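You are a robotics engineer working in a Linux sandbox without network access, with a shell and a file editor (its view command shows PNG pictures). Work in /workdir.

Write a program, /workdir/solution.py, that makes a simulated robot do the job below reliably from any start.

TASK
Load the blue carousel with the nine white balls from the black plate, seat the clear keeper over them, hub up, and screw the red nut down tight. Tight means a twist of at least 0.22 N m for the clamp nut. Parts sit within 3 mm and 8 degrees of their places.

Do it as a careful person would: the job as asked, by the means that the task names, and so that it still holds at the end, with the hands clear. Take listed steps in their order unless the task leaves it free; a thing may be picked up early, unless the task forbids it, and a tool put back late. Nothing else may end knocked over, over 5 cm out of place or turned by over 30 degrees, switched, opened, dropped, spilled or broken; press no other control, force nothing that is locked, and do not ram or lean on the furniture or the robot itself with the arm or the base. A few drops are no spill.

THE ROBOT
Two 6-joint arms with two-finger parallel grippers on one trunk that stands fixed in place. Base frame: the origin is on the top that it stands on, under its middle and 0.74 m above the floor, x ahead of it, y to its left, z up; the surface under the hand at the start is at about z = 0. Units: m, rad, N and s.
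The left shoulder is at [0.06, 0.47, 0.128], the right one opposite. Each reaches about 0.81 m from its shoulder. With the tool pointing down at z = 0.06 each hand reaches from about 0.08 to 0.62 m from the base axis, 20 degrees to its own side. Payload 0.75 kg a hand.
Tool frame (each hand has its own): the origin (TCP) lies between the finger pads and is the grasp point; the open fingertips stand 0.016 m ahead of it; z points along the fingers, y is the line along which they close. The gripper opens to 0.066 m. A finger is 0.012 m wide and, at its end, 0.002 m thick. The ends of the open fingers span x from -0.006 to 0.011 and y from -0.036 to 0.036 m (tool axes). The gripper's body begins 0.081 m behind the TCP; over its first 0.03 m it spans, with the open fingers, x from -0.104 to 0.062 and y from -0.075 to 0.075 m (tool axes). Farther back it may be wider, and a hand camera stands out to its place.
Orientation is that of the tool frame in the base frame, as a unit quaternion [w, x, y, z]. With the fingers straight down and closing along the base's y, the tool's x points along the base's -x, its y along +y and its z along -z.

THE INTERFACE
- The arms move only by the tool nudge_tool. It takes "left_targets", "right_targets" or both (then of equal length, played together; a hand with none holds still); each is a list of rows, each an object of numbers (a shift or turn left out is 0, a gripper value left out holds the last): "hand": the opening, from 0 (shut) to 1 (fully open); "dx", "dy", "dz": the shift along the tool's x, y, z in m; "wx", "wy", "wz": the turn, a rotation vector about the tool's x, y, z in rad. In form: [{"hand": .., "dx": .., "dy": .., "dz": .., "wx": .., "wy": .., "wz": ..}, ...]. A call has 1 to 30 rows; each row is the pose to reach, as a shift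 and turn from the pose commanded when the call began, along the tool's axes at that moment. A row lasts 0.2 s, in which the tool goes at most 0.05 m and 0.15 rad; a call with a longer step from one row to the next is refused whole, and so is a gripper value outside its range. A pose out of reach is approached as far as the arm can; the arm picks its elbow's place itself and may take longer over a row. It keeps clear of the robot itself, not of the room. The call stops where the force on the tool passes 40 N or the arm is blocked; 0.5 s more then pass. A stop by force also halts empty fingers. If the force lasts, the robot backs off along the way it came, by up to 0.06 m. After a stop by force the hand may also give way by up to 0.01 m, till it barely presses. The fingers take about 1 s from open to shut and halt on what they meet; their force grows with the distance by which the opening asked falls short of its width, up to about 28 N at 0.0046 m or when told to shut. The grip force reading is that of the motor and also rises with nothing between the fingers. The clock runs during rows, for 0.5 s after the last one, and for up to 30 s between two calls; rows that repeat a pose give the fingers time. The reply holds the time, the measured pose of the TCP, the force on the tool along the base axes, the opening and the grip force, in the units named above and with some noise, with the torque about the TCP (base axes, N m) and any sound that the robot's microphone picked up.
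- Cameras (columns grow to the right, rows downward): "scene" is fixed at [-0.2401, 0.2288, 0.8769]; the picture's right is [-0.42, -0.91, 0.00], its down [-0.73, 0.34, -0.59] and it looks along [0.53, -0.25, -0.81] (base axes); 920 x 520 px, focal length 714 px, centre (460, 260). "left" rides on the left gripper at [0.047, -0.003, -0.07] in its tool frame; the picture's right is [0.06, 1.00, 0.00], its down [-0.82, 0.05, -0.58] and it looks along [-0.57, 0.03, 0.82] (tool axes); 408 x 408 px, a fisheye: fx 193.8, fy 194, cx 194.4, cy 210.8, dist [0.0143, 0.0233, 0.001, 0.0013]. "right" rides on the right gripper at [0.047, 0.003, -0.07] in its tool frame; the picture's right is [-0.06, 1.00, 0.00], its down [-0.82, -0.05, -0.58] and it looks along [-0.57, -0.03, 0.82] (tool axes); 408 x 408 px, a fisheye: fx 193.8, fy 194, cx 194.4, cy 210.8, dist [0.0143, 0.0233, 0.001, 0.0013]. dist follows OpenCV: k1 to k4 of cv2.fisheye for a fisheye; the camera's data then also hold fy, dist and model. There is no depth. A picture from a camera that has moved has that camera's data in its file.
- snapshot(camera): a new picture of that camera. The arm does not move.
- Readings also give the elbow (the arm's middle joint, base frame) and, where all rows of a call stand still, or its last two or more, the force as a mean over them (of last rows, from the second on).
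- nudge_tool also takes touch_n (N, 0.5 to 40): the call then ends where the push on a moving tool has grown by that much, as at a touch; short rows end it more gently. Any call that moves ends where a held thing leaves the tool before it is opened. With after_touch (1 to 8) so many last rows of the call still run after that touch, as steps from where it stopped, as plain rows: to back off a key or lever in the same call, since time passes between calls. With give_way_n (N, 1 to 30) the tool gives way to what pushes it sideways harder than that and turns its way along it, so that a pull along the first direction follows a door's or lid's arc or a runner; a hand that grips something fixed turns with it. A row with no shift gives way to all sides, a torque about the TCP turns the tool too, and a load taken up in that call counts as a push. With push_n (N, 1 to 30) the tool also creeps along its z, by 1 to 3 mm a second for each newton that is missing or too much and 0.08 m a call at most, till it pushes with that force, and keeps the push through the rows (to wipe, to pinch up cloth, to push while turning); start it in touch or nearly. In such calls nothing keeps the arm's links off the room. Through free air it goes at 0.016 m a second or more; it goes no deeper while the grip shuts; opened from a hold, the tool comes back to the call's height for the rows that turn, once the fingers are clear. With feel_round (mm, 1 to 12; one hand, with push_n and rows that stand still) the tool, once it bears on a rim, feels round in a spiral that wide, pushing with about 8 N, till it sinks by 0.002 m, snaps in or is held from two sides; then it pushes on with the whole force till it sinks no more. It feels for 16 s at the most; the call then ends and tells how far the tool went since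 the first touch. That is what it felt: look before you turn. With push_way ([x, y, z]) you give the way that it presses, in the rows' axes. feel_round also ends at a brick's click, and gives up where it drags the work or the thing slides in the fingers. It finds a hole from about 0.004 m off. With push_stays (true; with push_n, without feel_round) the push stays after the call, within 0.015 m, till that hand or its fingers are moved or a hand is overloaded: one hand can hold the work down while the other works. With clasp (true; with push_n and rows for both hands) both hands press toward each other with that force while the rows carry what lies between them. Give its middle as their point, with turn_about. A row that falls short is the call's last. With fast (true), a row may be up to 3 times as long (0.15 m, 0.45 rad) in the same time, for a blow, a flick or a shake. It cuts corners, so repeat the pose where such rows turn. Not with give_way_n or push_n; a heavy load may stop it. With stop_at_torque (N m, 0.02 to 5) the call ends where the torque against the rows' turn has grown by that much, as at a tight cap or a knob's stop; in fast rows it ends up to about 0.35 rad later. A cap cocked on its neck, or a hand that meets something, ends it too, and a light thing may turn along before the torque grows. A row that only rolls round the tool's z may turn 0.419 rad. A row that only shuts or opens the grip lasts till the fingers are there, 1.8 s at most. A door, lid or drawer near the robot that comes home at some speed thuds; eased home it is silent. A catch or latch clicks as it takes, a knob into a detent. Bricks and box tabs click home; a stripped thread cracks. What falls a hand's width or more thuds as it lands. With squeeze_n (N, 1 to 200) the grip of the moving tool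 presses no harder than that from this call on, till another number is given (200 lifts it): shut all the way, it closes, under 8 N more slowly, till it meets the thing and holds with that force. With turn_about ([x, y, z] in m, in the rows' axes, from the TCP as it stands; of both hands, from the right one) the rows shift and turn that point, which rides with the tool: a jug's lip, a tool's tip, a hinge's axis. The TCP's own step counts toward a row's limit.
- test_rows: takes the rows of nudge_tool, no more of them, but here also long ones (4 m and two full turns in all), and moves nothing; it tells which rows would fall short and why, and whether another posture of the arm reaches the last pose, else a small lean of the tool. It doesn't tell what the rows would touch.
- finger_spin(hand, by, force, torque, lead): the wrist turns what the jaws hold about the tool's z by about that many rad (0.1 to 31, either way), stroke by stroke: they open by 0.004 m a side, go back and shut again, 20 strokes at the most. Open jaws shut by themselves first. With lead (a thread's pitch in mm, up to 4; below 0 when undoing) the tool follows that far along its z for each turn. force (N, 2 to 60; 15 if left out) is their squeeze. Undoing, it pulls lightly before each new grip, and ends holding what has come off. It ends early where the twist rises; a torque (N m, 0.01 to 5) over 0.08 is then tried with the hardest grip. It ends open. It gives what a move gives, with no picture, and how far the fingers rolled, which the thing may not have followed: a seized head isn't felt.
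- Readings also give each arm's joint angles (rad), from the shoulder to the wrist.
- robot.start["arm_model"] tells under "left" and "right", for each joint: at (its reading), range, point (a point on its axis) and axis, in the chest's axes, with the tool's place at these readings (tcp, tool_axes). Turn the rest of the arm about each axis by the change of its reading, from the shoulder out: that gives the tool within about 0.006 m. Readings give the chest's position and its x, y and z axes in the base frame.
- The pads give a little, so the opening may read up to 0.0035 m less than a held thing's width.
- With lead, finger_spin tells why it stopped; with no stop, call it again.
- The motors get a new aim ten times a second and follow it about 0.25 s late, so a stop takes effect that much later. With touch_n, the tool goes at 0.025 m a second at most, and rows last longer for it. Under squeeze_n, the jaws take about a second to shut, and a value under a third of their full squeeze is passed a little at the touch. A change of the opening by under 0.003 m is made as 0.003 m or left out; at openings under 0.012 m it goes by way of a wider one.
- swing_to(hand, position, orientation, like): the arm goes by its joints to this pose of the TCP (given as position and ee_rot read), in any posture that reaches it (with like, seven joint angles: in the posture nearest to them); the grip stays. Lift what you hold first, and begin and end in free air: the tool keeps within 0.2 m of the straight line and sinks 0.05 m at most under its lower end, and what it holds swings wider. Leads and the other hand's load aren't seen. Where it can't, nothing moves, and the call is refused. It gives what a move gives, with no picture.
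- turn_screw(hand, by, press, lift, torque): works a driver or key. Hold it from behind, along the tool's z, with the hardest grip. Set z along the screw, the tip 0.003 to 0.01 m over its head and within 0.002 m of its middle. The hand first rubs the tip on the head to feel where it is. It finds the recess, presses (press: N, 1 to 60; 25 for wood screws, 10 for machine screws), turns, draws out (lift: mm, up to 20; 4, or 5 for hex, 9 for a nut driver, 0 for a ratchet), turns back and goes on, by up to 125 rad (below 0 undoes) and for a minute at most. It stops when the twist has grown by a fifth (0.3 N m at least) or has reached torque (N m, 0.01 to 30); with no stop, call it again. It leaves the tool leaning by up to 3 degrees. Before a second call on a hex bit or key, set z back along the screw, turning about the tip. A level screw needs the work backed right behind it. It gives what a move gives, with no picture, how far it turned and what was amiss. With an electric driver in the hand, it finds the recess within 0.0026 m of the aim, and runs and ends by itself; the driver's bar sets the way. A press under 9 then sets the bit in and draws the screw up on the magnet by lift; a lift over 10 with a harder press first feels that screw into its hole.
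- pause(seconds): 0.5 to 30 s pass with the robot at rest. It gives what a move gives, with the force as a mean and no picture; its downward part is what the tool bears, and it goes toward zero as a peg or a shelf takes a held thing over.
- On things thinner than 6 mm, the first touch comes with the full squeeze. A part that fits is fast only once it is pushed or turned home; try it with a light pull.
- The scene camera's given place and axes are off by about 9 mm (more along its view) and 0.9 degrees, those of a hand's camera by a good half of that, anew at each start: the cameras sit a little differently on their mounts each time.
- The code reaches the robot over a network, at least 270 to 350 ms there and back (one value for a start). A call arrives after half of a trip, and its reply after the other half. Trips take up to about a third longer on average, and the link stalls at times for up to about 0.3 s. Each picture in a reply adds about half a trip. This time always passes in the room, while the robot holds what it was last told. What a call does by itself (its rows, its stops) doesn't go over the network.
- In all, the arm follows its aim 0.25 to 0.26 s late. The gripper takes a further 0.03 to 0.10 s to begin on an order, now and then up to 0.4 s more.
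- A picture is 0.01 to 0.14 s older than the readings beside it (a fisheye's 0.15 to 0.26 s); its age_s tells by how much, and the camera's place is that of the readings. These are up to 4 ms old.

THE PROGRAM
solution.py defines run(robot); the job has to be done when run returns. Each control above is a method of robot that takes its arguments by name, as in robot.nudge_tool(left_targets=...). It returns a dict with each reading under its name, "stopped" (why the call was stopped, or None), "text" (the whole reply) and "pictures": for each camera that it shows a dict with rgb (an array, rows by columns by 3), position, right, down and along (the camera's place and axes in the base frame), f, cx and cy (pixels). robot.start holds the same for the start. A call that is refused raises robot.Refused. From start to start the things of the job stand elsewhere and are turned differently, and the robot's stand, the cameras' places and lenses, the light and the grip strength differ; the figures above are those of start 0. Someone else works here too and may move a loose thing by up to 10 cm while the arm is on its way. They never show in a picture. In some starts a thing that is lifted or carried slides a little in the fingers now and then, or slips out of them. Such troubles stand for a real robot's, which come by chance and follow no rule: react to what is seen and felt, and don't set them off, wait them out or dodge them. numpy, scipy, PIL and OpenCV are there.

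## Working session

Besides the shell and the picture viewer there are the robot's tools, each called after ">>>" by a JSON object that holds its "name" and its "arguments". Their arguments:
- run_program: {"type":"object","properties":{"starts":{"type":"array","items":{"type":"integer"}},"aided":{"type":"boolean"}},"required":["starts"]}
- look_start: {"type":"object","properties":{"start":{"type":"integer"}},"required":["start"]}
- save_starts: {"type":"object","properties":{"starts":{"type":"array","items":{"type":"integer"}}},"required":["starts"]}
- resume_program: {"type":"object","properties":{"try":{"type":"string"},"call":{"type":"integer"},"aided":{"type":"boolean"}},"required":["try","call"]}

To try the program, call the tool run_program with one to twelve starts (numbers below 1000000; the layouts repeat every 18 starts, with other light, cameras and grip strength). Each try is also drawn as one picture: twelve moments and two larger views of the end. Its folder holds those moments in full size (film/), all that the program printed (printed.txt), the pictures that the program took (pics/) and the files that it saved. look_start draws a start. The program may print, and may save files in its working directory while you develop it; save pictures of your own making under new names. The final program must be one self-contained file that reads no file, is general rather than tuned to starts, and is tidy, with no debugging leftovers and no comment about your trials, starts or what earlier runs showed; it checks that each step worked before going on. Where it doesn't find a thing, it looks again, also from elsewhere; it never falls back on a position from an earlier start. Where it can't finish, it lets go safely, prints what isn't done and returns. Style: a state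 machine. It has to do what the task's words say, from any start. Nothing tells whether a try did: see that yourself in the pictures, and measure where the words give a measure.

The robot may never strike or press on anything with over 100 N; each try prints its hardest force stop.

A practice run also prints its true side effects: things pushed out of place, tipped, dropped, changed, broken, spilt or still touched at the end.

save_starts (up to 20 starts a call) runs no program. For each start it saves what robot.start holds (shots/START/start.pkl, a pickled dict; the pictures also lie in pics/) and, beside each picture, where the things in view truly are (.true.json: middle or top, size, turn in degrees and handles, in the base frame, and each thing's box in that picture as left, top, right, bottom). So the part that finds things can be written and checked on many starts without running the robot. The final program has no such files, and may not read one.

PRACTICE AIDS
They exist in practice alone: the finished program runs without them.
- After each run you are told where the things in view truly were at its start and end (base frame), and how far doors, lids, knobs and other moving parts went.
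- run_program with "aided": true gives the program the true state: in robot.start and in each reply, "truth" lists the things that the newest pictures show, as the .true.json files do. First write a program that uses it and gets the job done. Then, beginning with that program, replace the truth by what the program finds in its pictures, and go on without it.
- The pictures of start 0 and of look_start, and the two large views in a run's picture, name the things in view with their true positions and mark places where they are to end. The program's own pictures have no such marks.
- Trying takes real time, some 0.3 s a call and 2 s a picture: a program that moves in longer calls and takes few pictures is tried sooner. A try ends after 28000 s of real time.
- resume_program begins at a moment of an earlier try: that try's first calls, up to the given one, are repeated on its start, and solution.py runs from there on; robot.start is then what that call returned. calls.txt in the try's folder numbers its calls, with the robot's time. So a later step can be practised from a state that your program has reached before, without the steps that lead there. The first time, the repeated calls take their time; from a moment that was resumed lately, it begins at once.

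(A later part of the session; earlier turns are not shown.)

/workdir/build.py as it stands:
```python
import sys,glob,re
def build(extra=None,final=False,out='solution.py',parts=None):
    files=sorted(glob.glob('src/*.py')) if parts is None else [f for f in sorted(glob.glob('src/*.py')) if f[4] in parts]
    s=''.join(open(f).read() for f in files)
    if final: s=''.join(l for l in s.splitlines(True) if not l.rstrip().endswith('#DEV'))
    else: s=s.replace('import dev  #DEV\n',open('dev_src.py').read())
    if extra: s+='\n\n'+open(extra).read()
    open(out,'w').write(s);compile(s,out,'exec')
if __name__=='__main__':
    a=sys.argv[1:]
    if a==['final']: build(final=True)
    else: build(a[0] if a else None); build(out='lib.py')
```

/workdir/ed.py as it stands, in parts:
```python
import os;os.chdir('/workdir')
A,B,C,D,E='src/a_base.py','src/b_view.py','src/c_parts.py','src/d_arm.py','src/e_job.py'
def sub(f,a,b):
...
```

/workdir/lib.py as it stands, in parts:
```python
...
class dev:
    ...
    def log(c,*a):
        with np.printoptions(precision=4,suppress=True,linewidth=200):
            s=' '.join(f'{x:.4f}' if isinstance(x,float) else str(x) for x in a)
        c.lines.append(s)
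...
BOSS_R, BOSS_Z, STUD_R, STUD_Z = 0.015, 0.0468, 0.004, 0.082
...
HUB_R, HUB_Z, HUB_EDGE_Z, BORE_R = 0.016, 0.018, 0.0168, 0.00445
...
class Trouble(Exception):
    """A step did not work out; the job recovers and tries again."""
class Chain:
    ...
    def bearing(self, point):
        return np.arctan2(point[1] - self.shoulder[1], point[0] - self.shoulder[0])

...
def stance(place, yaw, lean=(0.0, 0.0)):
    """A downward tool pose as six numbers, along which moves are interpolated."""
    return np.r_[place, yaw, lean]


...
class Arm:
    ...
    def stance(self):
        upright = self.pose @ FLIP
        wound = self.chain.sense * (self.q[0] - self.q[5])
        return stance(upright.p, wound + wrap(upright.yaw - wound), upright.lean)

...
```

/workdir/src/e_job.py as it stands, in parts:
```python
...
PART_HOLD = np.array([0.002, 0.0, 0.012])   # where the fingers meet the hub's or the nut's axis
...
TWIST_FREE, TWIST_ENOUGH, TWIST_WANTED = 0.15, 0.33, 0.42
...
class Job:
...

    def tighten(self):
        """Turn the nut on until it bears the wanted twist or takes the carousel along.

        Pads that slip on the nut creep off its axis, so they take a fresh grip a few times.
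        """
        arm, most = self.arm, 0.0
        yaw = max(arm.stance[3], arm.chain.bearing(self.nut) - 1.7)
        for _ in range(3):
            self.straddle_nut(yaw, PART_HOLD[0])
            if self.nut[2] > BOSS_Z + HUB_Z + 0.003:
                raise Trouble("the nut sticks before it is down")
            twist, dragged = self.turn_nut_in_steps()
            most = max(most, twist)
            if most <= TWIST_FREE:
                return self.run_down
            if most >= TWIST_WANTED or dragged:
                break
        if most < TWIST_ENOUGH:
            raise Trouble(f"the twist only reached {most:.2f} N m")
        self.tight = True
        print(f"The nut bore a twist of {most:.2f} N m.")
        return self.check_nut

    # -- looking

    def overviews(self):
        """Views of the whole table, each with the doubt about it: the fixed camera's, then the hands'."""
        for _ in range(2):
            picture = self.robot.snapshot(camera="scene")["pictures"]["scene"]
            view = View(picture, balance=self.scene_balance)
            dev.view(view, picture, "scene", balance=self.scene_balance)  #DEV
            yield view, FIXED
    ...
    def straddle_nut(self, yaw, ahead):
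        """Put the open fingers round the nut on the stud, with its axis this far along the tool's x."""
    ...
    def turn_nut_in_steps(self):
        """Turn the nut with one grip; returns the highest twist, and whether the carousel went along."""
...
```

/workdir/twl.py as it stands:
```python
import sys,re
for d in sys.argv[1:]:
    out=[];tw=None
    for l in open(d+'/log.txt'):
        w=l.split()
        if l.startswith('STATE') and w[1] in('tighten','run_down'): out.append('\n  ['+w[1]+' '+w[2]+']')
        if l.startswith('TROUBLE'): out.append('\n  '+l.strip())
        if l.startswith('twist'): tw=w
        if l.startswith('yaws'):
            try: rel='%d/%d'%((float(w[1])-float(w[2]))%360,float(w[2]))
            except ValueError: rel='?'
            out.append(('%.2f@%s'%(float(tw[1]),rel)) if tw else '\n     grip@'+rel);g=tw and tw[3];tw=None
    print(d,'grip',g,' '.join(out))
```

>>> {"name": "run_program", "arguments": {"starts": [407,70220,216,109], "aided": true}}

```text
start 407: the program ran to its end; ended at 863 s after 412 calls; force stops 0; side effects: none; picture: runs/035_start407/film.png
truly, at the start (base frame, m): scan carousel middle [0.321, 0.006, 0.041], turned -89.0 degrees; sample ball middle [0.187, 0.359, 0.031], turned -108.0 degrees; sample ball middle [0.165, 0.292, 0.031], turned -108.0 degrees; sample ball middle [0.144, 0.226, 0.031], turned -108.0 degrees; sample ball middle [0.254, 0.337, 0.031], turned -108.0 degrees; sample ball middle [0.232, 0.27, 0.031], turned -108.0 degrees; sample ball middle [0.21, 0.204, 0.031], turned -108.0 degrees; sample ball middle [0.32, 0.315, 0.031], turned -108.0 degrees; sample ball middle [0.298, 0.248, 0.031], turned -108.0 degrees; sample ball middle [0.276,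 0.182, 0.031], turned -108.0 degrees; ball keeper middle [0.288, -0.295, 0.009], turned -52.0 degrees; clamp nut middle [0.47, -0.087, 0.009], turned 160.0 degrees; pocket plate middle [0.232, 0.27, 0.008], turned -108.0 degrees; battery pack middle [0.308, -0.844, 0.014], turned -4.0 degrees; turntable platter middle [0.222, -0.828, 0.005], turned -90.0 degrees
truly, at the end (base frame, m): scan carousel middle [0.315, 0.013, 0.041], turned -93.0 degrees; sample ball middle [0.254, 0.052, 0.031], turned -170.0 degrees; sample ball middle [0.294, 0.082, 0.031], turned -85.0 degrees; sample ball middle [0.379, 0.045, 0.031], turned -131.0 degrees; sample ball middle [0.243, 0.004, 0.031], turned -136.0 degrees; sample ball middle [0.311, -0.059, 0.031], turned -11.0 degrees; sample ball middle [0.265, -0.04, 0.031], turned -62.0 degrees; sample ball middle [0.358, -0.045, 0.031], turned -147.0 degrees; sample ball middle [0.385, -0.003, 0.031], turned -148.0 degrees; sample ball middle [0.343, 0.079, 0.031], turned -113.0 degrees; ball keeper middle [0.315, 0.014, 0.056], turned -53.0 degrees; clamp nut middle [0.315, 0.013, 0.073], turned -48.0 degrees; pocket plate middle [0.232, 0.27, 0.008], turned -108.0 degrees; battery pack middle [0.308, -0.844, 0.014], turned -4.0 degrees; turntable platter middle [0.222, -0.828, 0.005], turned -90.0 degrees
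start_nut: the nut is no longer well held
The nut bore a twist of 0.35 N m.
Done.

start 70220: the program ran to its end; ended at 701 s after 277 calls; force stops 0; side effects: none; picture: runs/035_start70220/film.png
truly, at the start (base frame, m): scan carousel middle [0.283, -0.056, 0.041], turned -87.0 degrees; sample ball middle [0.054, 0.243, 0.031], turned -94.0 degrees; sample ball middle [0.05, 0.173, 0.031], turned -94.0 degrees; sample ball middle [0.046, 0.104, 0.031], turned -94.0 degrees; sample ball middle [0.124, 0.239, 0.031], turned -94.0 degrees; sample ball middle [0.12, 0.169, 0.031], turned -94.0 degrees; sample ball middle [0.116, 0.099, 0.031], turned -94.0 degrees; sample ball middle [0.194, 0.235, 0.031], turned -94.0 degrees; sample ball middle [0.19, 0.165, 0.031], turned -94.0 degrees; sample ball middle [0.186, 0.095, 0.031], turned -94.0 degrees; ball keeper middle [0.249, -0.351, 0.009], turned -88.0 degrees; clamp nut middle [0.334, -0.208, 0.009], turned -164.0 degrees; pocket plate middle [0.12, 0.169, 0.008], turned -94.0 degrees
truly, at the end (base frame, m): scan carousel middle [0.283, -0.059, 0.041], turned -89.0 degrees; sample ball middle [0.345, -0.022, 0.031], turned -88.0 degrees; sample ball middle [0.257, 0.008, 0.031], turned 14.0 degrees; sample ball middle [0.22, -0.025, 0.031], turned 111.0 degrees; sample ball middle [0.285, -0.131, 0.031], turned -85.0 degrees; sample ball middle [0.331, -0.113, 0.031], turned -111.0 degrees; sample ball middle [0.306, 0.009, 0.031], turned -83.0 degrees; sample ball middle [0.354, -0.07, 0.031], turned -79.0 degrees; sample ball middle [0.213, -0.074, 0.031], turned -96.0 degrees; sample ball middle [0.238, -0.116, 0.031], turned -81.0 degrees; ball keeper middle [0.283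, -0.059, 0.056], turned -48.0 degrees; clamp nut middle [0.283, -0.059, 0.073], turned -179.0 degrees; pocket plate middle [0.12, 0.169, 0.008], turned -93.0 degrees
The nut bore a twist of 0.44 N m.
Done.

start 216: the program ran to its end; ended at 734 s after 347 calls; force stops 0; side effects: none; picture: runs/035_start216/film.png
truly, at the start (base frame, m): scan carousel middle [0.238, -0.023, 0.041], turned -86.0 degrees; sample ball middle [0.246, 0.286, 0.031], turned -96.0 degrees; sample ball middle [0.238, 0.217, 0.031], turned -96.0 degrees; sample ball middle [0.23, 0.147, 0.031], turned -96.0 degrees; sample ball middle [0.315, 0.279, 0.031], turned -96.0 degrees; sample ball middle [0.308, 0.209, 0.031], turned -96.0 degrees; sample ball middle [0.3, 0.14, 0.031], turned -96.0 degrees; sample ball middle [0.385, 0.271, 0.031], turned -96.0 degrees; sample ball middle [0.377, 0.202, 0.031], turned -96.0 degrees; sample ball middle [0.37, 0.132, 0.031], turned -96.0 degrees; ball keeper middle [0.28, -0.289, 0.009], turned -52.0 degrees; clamp nut middle [0.395, -0.126, 0.009], turned -157.0 degrees; pocket plate middle [0.308, 0.209, 0.008], turned -96.0 degrees
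truly, at the end (base frame, m): scan carousel middle [0.238, -0.023, 0.041], turned -87.0 degrees; sample ball middle [0.259, 0.045, 0.031], turned -81.0 degrees; sample ball middle [0.174, 0.01, 0.031], turned -148.0 degrees; sample ball middle [0.309, -0.032, 0.031], turned -113.0 degrees; sample ball middle [0.168, -0.039, 0.031], turned -109.0 degrees; sample ball middle [0.194, -0.081, 0.031], turned -58.0 degrees; sample ball middle [0.298, 0.016, 0.031], turned -120.0 degrees; sample ball middle [0.21, 0.043, 0.031], turned -137.0 degrees; sample ball middle [0.287, -0.076, 0.031], turned -65.0 degrees; sample ball middle [0.241, -0.095, 0.031], turned -103.0 degrees; ball keeper middle [0.238, -0.023, 0.056], turned -7.0 degrees; clamp nut middle [0.238, -0.023, 0.073], turned -161.0 degrees; pocket plate middle [0.308, 0.209, 0.008], turned -96.0 degrees; battery pack middle [0.308, -0.844, 0.014], turned -4.0 degrees; turntable platter middle [0.222, -0.828, 0.005], turned -90.0 degrees
The nut bore a twist of 0.42 N m.
Done.

start 109: the program ran to its end; ended at 747 s after 355 calls; force stops 0; side effects: none; picture: runs/035_start109/film.png
truly, at the start (base frame, m): scan carousel middle [0.27, -0.01, 0.041], turned -92.0 degrees; sample ball middle [0.115, 0.294, 0.031], turned -82.0 degrees; sample ball middle [0.125, 0.225, 0.031], turned -82.0 degrees; sample ball middle [0.135, 0.156, 0.031], turned -82.0 degrees; sample ball middle [0.185, 0.304, 0.031], turned -82.0 degrees; sample ball middle [0.195, 0.235, 0.031], turned -82.0 degrees; sample ball middle [0.205, 0.166, 0.031], turned -82.0 degrees; sample ball middle [0.254, 0.314, 0.031], turned -82.0 degrees; sample ball middle [0.264, 0.245, 0.031], turned -82.0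 degrees; sample ball middle [0.274, 0.176, 0.031], turned -82.0 degrees; ball keeper middle [0.237, -0.272, 0.009], turned -85.0 degrees; clamp nut middle [0.456, -0.115, 0.009], turned 165.0 degrees; pocket plate middle [0.195, 0.235, 0.008], turned -82.0 degrees
truly, at the end (base frame, m): scan carousel middle [0.27, -0.012, 0.041], turned -95.0 degrees; sample ball middle [0.198, -0.019, 0.031], turned -98.0 degrees; sample ball middle [0.312, -0.071, 0.031], turned -91.0 degrees; sample ball middle [0.335, 0.018, 0.031], turned -90.0 degrees; sample ball middle [0.211, 0.029, 0.031], turned -135.0 degrees; sample ball middle [0.3, 0.053, 0.031], turned -85.0 degrees; sample ball middle [0.34, -0.031, 0.031], turned -113.0 degrees; sample ball middle [0.251, 0.057, 0.031], turned -79.0 degrees; sample ball middle [0.219, -0.063, 0.031], turned -142.0 degrees; sample ball middle [0.264, -0.084, 0.031], turned -168.0 degrees; ball keeper middle [0.27, -0.011, 0.056], turned -55.0 degrees; clamp nut middle [0.27, -0.012, 0.073], turned 163.0 degrees; pocket plate middle [0.194, 0.235, 0.008], turned -82.0 degrees; battery pack middle [0.308, -0.844, 0.014], turned -4.0 degrees; turntable platter middle [0.222, -0.828, 0.005], turned -90.0 degrees
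The nut bore a twist of 0.34 N m.
Done.
```

```bash
cd /workdir; python3 twl.py runs/035_*
```

```text
runs/035_start109 grip 21.2 
  [run_down right] 
  [tighten right] 
     grip@279/-92 0.18@278/-92 0.21@274/-92 0.27@270/-92 0.34@267/-92 0.28@266/-92 0.27@265/-93 0.25@265/-94 
     grip@265/-94 0.28@264/-94 0.23@263/-94 0.15@263/-94 0.14@263/-94 0.33@262/-94 0.31@261/-94 0.27@260/-94 
     grip@260/-94 0.31@259/-94 0.21@259/-94 0.23@259/-94 0.10@259/-94 0.24@259/-94 0.32@258/-94 0.28@258/-95
runs/035_start216 grip 22.1 
  [run_down right] 
  [tighten right] 
     grip@310/-87 0.22@308/-87 0.24@304/-87 0.29@300/-87 0.33@296/-87 0.34@295/-87 0.28@295/-87 0.21@295/-87 
     grip@295/-87 0.21@294/-87 0.14@294/-87 0.06@294/-87 0.28@293/-87 0.36@292/-87 0.33@291/-87 0.25@290/-87 
     grip@290/-87 0.33@289/-87 0.27@289/-87 0.20@289/-87 0.12@289/-87 0.36@288/-87 0.42@287/-87 0.39@286/-87
runs/035_start407 grip 21.7 
  TROUBLE the nut is no longer well held 
  [run_down left] 
  [tighten left] 
     grip@66/-92 0.18@61/-92 0.24@57/-92 0.24@55/-92 0.21@54/-92 0.13@54/-92 0.07@54/-92 0.32@53/-92 
     grip@53/-92 0.06@53/-92 0.23@52/-92 0.32@50/-92 0.25@49/-92 0.22@49/-93 0.16@49/-93 0.09@49/-93 
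     grip@49/-93 0.15@49/-93 0.14@48/-93 0.34@48/-93 0.35@46/-93 0.30@46/-93 0.27@45/-93 0.17@45/-93
runs/035_start70220 grip 21.1 
  [run_down right] 
  [tighten right] 
     grip@286/-88 0.17@281/-88 0.33@277/-88 0.21@276/-88 0.18@275/-88 0.15@274/-88 0.31@275/-89 0.37@272/-89 
     grip@272/-89 0.16@271/-89 0.44@270/-89
```

```bash
cd /workdir && python3 - <<'E'
p='src/e_job.py';s=open(p).read()
a=s.index("    def tighten(self):");b=s.index("    # -- looking")
s=s[:a]+'''    def tighten(self):
        """Turn the nut on until it bears the wanted twist in two grips, or takes the carousel along.

        Pads that slip on the nut creep off its axis, so they take a fresh grip a few times.
        """
        arm, peaks, dragged = self.arm, [], False
        yaw = max(arm.stance[3], arm.chain.bearing(self.nut) - 1.7)
        while len(peaks) < 4 and sum(peak >= TWIST_WANTED for peak in peaks) < 2 and not dragged:
            self.straddle_nut(yaw, PART_HOLD[0])
            if self.nut[2] > BOSS_Z + HUB_Z + 0.003:
                raise Trouble("the nut sticks before it is down")
            peak, dragged = self.turn_nut_in_steps()
            peaks.append(peak)
            if max(peaks) <= TWIST_FREE:
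                return self.run_down
        if max(peaks) < TWIST_ENOUGH:
            raise Trouble(f"the twist only reached {max(peaks):.2f} N m")
        self.tight = True
        print(f"The nut bore a twist of {max(peaks):.2f} N m.")
        return self.check_nut

'''+s[b:]
open(p,'w').write(s)
E
python3 build.py; grep -n "TROUBLE" -B16 -A14 runs/035_start407/log.txt | cut -c1-210
```

```text
395-     TRUTH clamp nut ([0.323, 0.008, 0.099], 175.0, 0)
396-   off [ 0.5883  1.0488  1.2039  1.1535  5.4019 -2.7997]
397-  #144 t=389.5 r nudge_tool {'right_targets': 8, 'touch_n': 35} at [ 0.3227  0.0101  0.0991  1.0629  0.1376 -0.0798] w 0.0328 g 21.9 q3 1.1100 F [-0.4  0.6  0.8] Tz -0.0400  
398-     text: right joints allow a turn about the tool's z of: [2.967, -2.967]
399-     TRUTH clamp nut ([0.323, 0.009, 0.089], 173.0, 11)
400-   off [ 1.1508  1.8622  5.6699  1.3831 11.7363 -7.8564]
401-   view 42 right
402-      fit again 0.85
403-held [ 4.2901  0.3544 20.4776] [-0.0101  0.2983] at [ 2.0619  2.7063 77.95  ] [-0.1278  0.0569]
404-      fit covered 0.92 200 0.0006
405-carousel [0.3199 0.0077 0.0006] -0.1337 [ 0.0054 -0.0021] [1 1 1 1 1 1 1 1 1]
406-  #146 t=394.4 r nudge_tool {'right_targets': 3, 'push_n': 5, 'feel_round': 3} at [ 0.324   0.0125  0.0924  1.0599  0.1238 -0.0773] w 0.0321 g 22.1 q3 1.0900 F [3.9 5.3 3.8] Tz 0.0300 STOP stopped in row 3 
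407-     text: right joints allow a turn about the tool's z of: [2.967, -2.967] | the right tool went since the first touch: [0.0014, 0.0024, -0.0062] | stopped in row 3 (right hand): it sank and bears again, o
408-     TRUTH clamp nut ([0.325, 0.01, 0.084], 160.0, 44)
409-   view 43 right
410-      fit again 0.39
411:TROUBLE the nut is no longer well held
412-  #148 t=396.1 r swing_to {} at [ 0.3241  0.0126  0.0928  1.06    0.125  -0.079 ] w 0.0321 g 21.4 q3 1.0900 F [-6.4 -9.9 -3.5] Tz -0.0300  
413-  #149 t=399.8 r nudge_tool {'right_targets': 14} at [ 0.472  -0.0856  0.1215  0.7977  0.0989 -0.0969] w 0.0321 g 22.1 q3 0.8900 F [12.8 12.1  2.8] Tz 0.0400  
414-     TRUTH clamp nut ([0.47, -0.088, 0.115], 145.0, 44)
415-   off [ 1.5225 -2.0819 -3.522  -3.7387 -4.825   7.2465]
416-  #150 t=406.2 r nudge_tool {'right_targets': 14, 'touch_n': 35} at [ 0.4703 -0.0839  0.0206  0.8055  0.1037 -0.104 ] w 0.0321 g 22.0 q3 1.1200 F [-3.5 -3.1  0.7] Tz 0.0000  
417-     text: right joints allow a turn about the tool's z of: [3.142, -2.793]
418-     TRUTH clamp nut ([0.47, -0.087, 0.014], 145.0, 44)
419-   off [-0.2424 -0.3259  3.0931  3.9974 -0.0395  0.1733]
420-  #151 t=407.4 r nudge_tool {'right_targets': 1} at [ 0.4706 -0.083   0.0204  0.8057  0.1073 -0.1067] w 0.0530 g 0.0 q3 1.1200 F [2.5 3.4 1.2] Tz 0.0200  
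421-     TRUTH clamp nut ([0.462, -0.095, 0.009], 151.0, 0)
422-STATE check_nut right [1 1 1 1 1 1 1 1 1]
423-STATE fetch_nut right [1 1 1 1 1 1 1 1 1]
424-   view 44 scene
425-      fit nut 0.45 38
```

```bash
cd /workdir && sed -n 372,398p runs/035_start407/log.txt | cut -c1-190; grep -n "TRUTH scan" runs/035_start407/log.txt | head; for d in runs/035_* runs/022_* runs/017_*; do [ -f $d/log.txt ] && echo $d $(awk '/STATE start_nut/{f=1} /STATE check_nut/{f=0} f&&/^held/{sub(/.* at /,""); print}' $d/log.txt | cut -d']' -f1 | tr '\n' '|') feel $(awk '/STATE start_nut/{f=1} /STATE check_nut/{f=0} f&&/feel_round/' $d/log.txt | wc -l); done
```

```text
      fit nut 0.26 21
      fit nut 0.93 78
  #137 t=374.0 r nudge_tool {'right_targets': 9, 'touch_n': 35} at [ 0.4701 -0.0835  0.0173  0.8016  0.1055 -0.1033] w 0.0524 g 0.1 q3 1.1200 F [ 6.5  4.9 -1.7] Tz 0.0000  
     text: right joints allow a turn about the tool's z of: [3.142, -2.793]
   off [-0.2679  0.7118  0.1101  1.5722 -2.0933  1.2536]
  #138 t=375.4 r nudge_tool {'right_targets': 1} at [ 0.4705 -0.0836  0.0175  0.8015  0.1037 -0.1042] w 0.0329 g 21.9 q3 1.1200 F [ 1.8  1.7 -0.3] Tz 0.0200  
STATE start_nut right [1 1 1 1 1 1 1 1 1]
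  #139 t=379.8 r nudge_tool {'right_targets': 18} at [ 0.3197  0.0091  0.1274  1.0602  0.1269 -0.0762] w 0.0329 g 21.9 q3 1.0400 F [ 0.  -0.6 -2.1] Tz 0.0100  
     TRUTH clamp nut ([0.32, 0.008, 0.117], 175.0, 0)
   off [-0.9396  0.3428  2.4196 -1.5476  2.1411 -1.3777]
   view 41 right
      fit again 0.91
held [ 3.8264  0.7032 19.8593] [0.0015 0.145 ] at [ -0.9828   1.8659 106.1813] [ 0.001  -0.0034]
      fit covered 0.91 214 0.0003
carousel [0.3205 0.0078 0.0003] -0.1339 [ 0.0021 -0.003 ] [1 1 1 1 1 1 1 1 1]
  #141 t=383.1 r nudge_tool {'right_targets': 6, 'touch_n': 35} at [ 0.3215  0.0091  0.108   1.0645  0.1274 -0.0724] w 0.0329 g 21.9 q3 1.0900 F [-3.1 -6.1 -3.6] Tz -0.0500  
     text: right joints allow a turn about the tool's z of: [2.967, -2.967]
     TRUTH clamp nut ([0.322, 0.008, 0.097], 175.0, 0)
   off [-0.0033  0.8251 -0.5133  2.961   1.5156 -0.4301]
  #142 t=384.9 r nudge_tool {'right_targets': 5} at [ 0.3219  0.007   0.1057  1.0605  0.1218 -0.0715] w 0.0329 g 21.8 q3 1.1000 F [-4.2 -7.  -4.8] Tz 0.0000  
     TRUTH clamp nut ([0.322, 0.006, 0.095], 175.0, 1)
   off [ 0.3435 -1.3049 -2.8002 -1.0413 -4.0698  0.5235]
  #143 t=386.7 r nudge_tool {'right_targets': 5} at [ 0.3221  0.0093  0.1097  1.0627  0.1312 -0.0748] w 0.0329 g 22.1 q3 1.0800 F [ 7.1 10.7  2.5] Tz -0.0100  
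     TRUTH clamp nut ([0.323, 0.008, 0.099], 175.0, 0)
   off [ 0.5883  1.0488  1.2039  1.1535  5.4019 -2.7997]
  #144 t=389.5 r nudge_tool {'right_targets': 8, 'touch_n': 35} at [ 0.3227  0.0101  0.0991  1.0629  0.1376 -0.0798] w 0.0328 g 21.9 q3 1.1100 F [-0.4  0.6  0.8] Tz -0.0400  
     text: right joints allow a turn about the tool's z of: [2.967, -2.967]
8:     TRUTH scan carousel ([0.321, 0.006, 0.041], -89.0, 0)
587:     TRUTH scan carousel ([0.32, 0.008, 0.041], -89.0, 0)
617:     TRUTH scan carousel ([0.318, 0.009, 0.041], -90.0, 0)
634:     TRUTH scan carousel ([0.316, 0.011, 0.041], -91.0, 0)
726:     TRUTH scan carousel ([0.315, 0.013, 0.041], -92.0, 0)
runs/035_start109 [ -1.8198 0.6926 105.141 |[ 0.4668 2.0258 72.7875| feel 0
runs/035_start216 [ 0.9103 -0.6496 103.3089|[-0.0213 0.2983 73.725 | feel 0
runs/035_start407 [ -0.9828 1.8659 106.1813|[ 2.0619 2.7063 77.95 |[ 0.0325 0.7316 102.1471|[ 2.9894 5.3115 78.9436|[ 0.4479 0.6124 103.6135|[ 1.0007 1.747 77.9595|[ 0.6653 -0.0918 70.2549| feel 2
runs/035_start70220 [ -0.9856 -0.2882 104.3244|[-0.0971 -0.0015 73.8071| feel 0
runs/022_start107 [ -1.1571 0.929 104.0251|[ 0.4834 4.195 79.8141|[ -0.018 2.7027 105.1454|[ 0.0113 -0.4331 71.1117| feel 0
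runs/022_start109 [ -0.8774 2.1409 105.6703|[-0.1992 0.3159 73.1832| feel 0
runs/022_start124 [ -2.1273 -3.1895 103.1573|[ 0.1261 0.5489 73.996 | feel 0
runs/022_start216 [ 1.071 2.9564 105.4824|[ 2.6282 2.8611 79.2026|[-0.2227 0.9133 71.6986| feel 1
runs/022_start4218 [ -0.1956 0.6681 102.0243|[ 1.4454 2.1123 76.4187|[ 0.4508 0.1526 72.1816| feel 1
runs/022_start45 [ -1.6003 -2.5948 101.9536|[ 0.1765 0.24 74.2244| feel 0
runs/022_start70220 [ 0.792 0.7449 103.4653|[ 0.1133 -0.0151 74.2706| feel 0
runs/017_start114 [ -2.2717 0.4089 104.0376|[ 0.5901 1.9285 78.5447|[ 0.7547 1.4691 72.247 | feel 1
runs/017_start122 [ -0.1185 0.4144 100.9634|[ 1.2056 3.2801 80.2359|[-0.0239 -0.1064 70.7605| feel 1
runs/017_start123 [ 0.2089 2.2036 105.1404|[ 0.714 3.5798 71.036 | feel 0
runs/017_start124 [ -1.6386 -0.1531 102.323 |[ 0.6544 1.7089 78.7274|[ 0.8235 1.1104 71.169 | feel 1
runs/017_start125 [ 0.1075 -0.6931 105.6171|[ 0.6347 -0.0586 72.8998| feel 0
runs/017_start126 [ -1.2948 0.366 104.7957|[ 0.4219 0.2481 72.3773| feel 0
runs/017_start127 [ -0.9967 1.0888 104.8274|[ 1.928 2.9175 77.9025|[ 0.2234 -0.2381 70.2271| feel 1
runs/017_start128 [ 0.2237 -0.2928 103.1557|[ 0.0799 0.2255 74.4014| feel 0
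runs/017_start129 [ 3.6404 -0.1362 104.2651|[ 2.3074 1.6326 78.6462|[ 0.4189 -0.9372 73.4547| feel 1
runs/017_start130 [ -0.6239 1.3172 103.0932|[-1.1622 1.9395 80.2246|[ 0.6874 1.385 69.8728| feel 1
runs/017_start131 [ -2.5728 1.0761 102.0422|[ 0.5362 0.5732 78.7182|[ 0.0807 -0.401 71.0707| feel 1
runs/017_start132 [-0.2374 2.0228 98.9645|[ 0.2625 0.1621 72.0259| feel 0
```

```bash
cd /workdir && python3 - <<'E'
import glob,re,numpy as np
for f in sorted(glob.glob('runs/0[123]*/log.txt')):
    L=open(f).read().split('\n');state='';last=None
    for i,l in enumerate(L):
        if l.startswith('STATE'): state=l.split()[1]
        if l.startswith('held'): last=l
        if 'feel_round' in l and l.startswith('  #') and last:
            v=[np.array(x.split(),float) for x in re.findall(r'\[([^\]]*)\]',last)]
            nxt=next((x for x in L[i:] if x.startswith(('held','TROUBLE'))),'')
            w=[np.array(x.split(),float) for x in re.findall(r'\[([^\]]*)\]',nxt)]
            g=re.search(r' g ([\d.]+)',l)
            if len(v)==4: print(f[5:-8],state,'grip',g and g.group(1),'off %.1f tilt %.2f'%(np.hypot(*v[2][:2]),np.hypot(*v[3])),'->',('z %.1f off %.1f tilt %.2f'%(w[2][2],np.hypot(*w[2][:2]),np.hypot(*w[3]))) if len(w)==4 else nxt)
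E
```

```text
010_start109 start_nut grip 20.7 off 0.6 tilt 0.25 -> z 73.6 off 0.6 tilt 0.41
013_start114 seat_keeper grip 32.8 off 1.0 tilt 0.01 -> z 63.3 off 0.6 tilt 0.10
017_start114 start_nut grip 32.7 off 2.0 tilt 0.01 -> z 72.2 off 1.7 tilt 0.17
017_start122 start_nut grip 32.0 off 3.5 tilt 0.01 -> z 70.8 off 0.1 tilt 0.02
017_start124 start_nut grip 22.3 off 1.8 tilt 0.01 -> z 71.2 off 1.4 tilt 0.14
017_start127 start_nut grip 32.6 off 3.5 tilt 0.00 -> z 70.2 off 0.3 tilt 0.01
017_start129 start_nut grip 27.0 off 2.8 tilt 0.25 -> z 73.5 off 1.0 tilt 0.24
017_start130 start_nut grip 31.9 off 2.3 tilt 0.01 -> z 69.9 off 1.5 tilt 0.01
017_start131 start_nut grip 29.6 off 0.8 tilt 0.00 -> z 71.1 off 0.4 tilt 0.02
022_start124 seat_keeper grip 22.0 off 0.1 tilt 0.04 -> z 48.0 off 2.6 tilt 0.01
022_start216 start_nut grip 22.2 off 3.9 tilt 0.02 -> z 71.7 off 0.9 tilt 0.15
022_start4218 start_nut grip 32.5 off 2.6 tilt 0.00 -> z 72.2 off 0.5 tilt 0.15
035_start407 start_nut grip 22.1 off 3.4 tilt 0.14 -> TROUBLE the nut is no longer well held
035_start407 start_nut grip 22.1 off 2.0 tilt 0.01 -> z 70.3 off 0.7 tilt 0.02
```

```bash
cd /workdir && python3 build.py final && diff final_027.py solution.py; grep -n "dev\.\|DEV\|open(" solution.py; python3 -m pyflakes solution.py 2>&1 | head; cp solution.py final_036.py; md5sum solution.py
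```

```text
1240c1240
<         """Turn the nut on in small steps until it bears the wanted twist or takes the carousel along.
---
>         """Turn the nut on until it bears the wanted twist in two grips, or takes the carousel along.
1242c1242
<         Pads that slip on the nut catch hold again further on, so a stall alone is no reason to stop.
---
>         Pads that slip on the nut creep off its axis, so they take a fresh grip a few times.
1244,1263c1244,1255
<         arm = self.arm
<         self.straddle_nut(max(arm.stance[3], arm.chain.bearing(self.nut) - 1.7), PART_HOLD[0])
<         if self.nut[2] > BOSS_Z + HUB_Z + 0.003:
<             raise Trouble("the nut sticks before it is down")
<         if not arm.grip(2 * NUT_R):
<             raise Trouble("the fingers missed the nut")
<         twists, stalled = [0.0], False
<         while len(twists) <= 12 and max(twists) < TWIST_WANTED:
<             roll = 0.1 if stalled else np.clip(TWIST_WANTED - twists[-1], 0.05, 0.1)
<             if arm.work_hand(rolls=[roll / 3, 2 * roll / 3, roll]):
<                 raise Trouble("the tightening was stopped")
<             twists.append(arm.twist())
<             stalled = len(twists) > 4 and max(twists[-3:]) < max(twists[:-3]) + 0.01
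<             if stalled and (max(twists) <= TWIST_FREE or self.carousel_has_turned()):
<                 break
<         arm.open_to(NUT_OPENING)
<         if max(twists) <= TWIST_FREE:
<             return self.run_down
<         if max(twists) < TWIST_ENOUGH:
<             raise Trouble(f"the twist only reached {max(twists):.2f} N m")
---
>         arm, peaks, dragged = self.arm, [], False
>         yaw = max(arm.stance[3], arm.chain.bearing(self.nut) - 1.7)
>         while len(peaks) < 4 and sum(peak >= TWIST_WANTED for peak in peaks) < 2 and not dragged:
>             self.straddle_nut(yaw, PART_HOLD[0])
>             if self.nut[2] > BOSS_Z + HUB_Z + 0.003:
>                 raise Trouble("the nut sticks before it is down")
>             peak, dragged = self.turn_nut_in_steps()
>             peaks.append(peak)
>             if max(peaks) <= TWIST_FREE:
>                 return self.run_down
>         if max(peaks) < TWIST_ENOUGH:
>             raise Trouble(f"the twist only reached {max(peaks):.2f} N m")
1265c1257
<         print(f"The nut bore a twist of {max(twists):.2f} N m.")
---
>         print(f"The nut bore a twist of {max(peaks):.2f} N m.")
1568a1561,1576
> 
>     def turn_nut_in_steps(self):
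>         """Turn the nut with one grip; returns the highest twist, and whether the carousel went along."""
>         arm = self.arm
>         if not arm.grip(2 * NUT_R):
>             raise Trouble("the fingers missed the nut")
>         twists, dragged = [0.0], False
>         while len(twists) <= 7 and max(twists) < TWIST_WANTED and not dragged:
>             roll = np.clip(TWIST_WANTED - twists[-1], 0.05, 0.1)
>             if arm.work_hand(rolls=[roll / 3, 2 * roll / 3, roll]):
>                 raise Trouble("the tightening was stopped")
>             twists.append(arm.twist())
>             stalled = TWIST_FREE < twists[-1] < max(twists[:-1]) + 0.02
>             dragged = stalled and self.carousel_has_turned()
>         arm.open_to(NUT_OPENING)
>         return max(twists), dragged
python3.13: No module named pyflakes
1dec18ed43198fb5052f82f2cb9f15e3  solution.py
```

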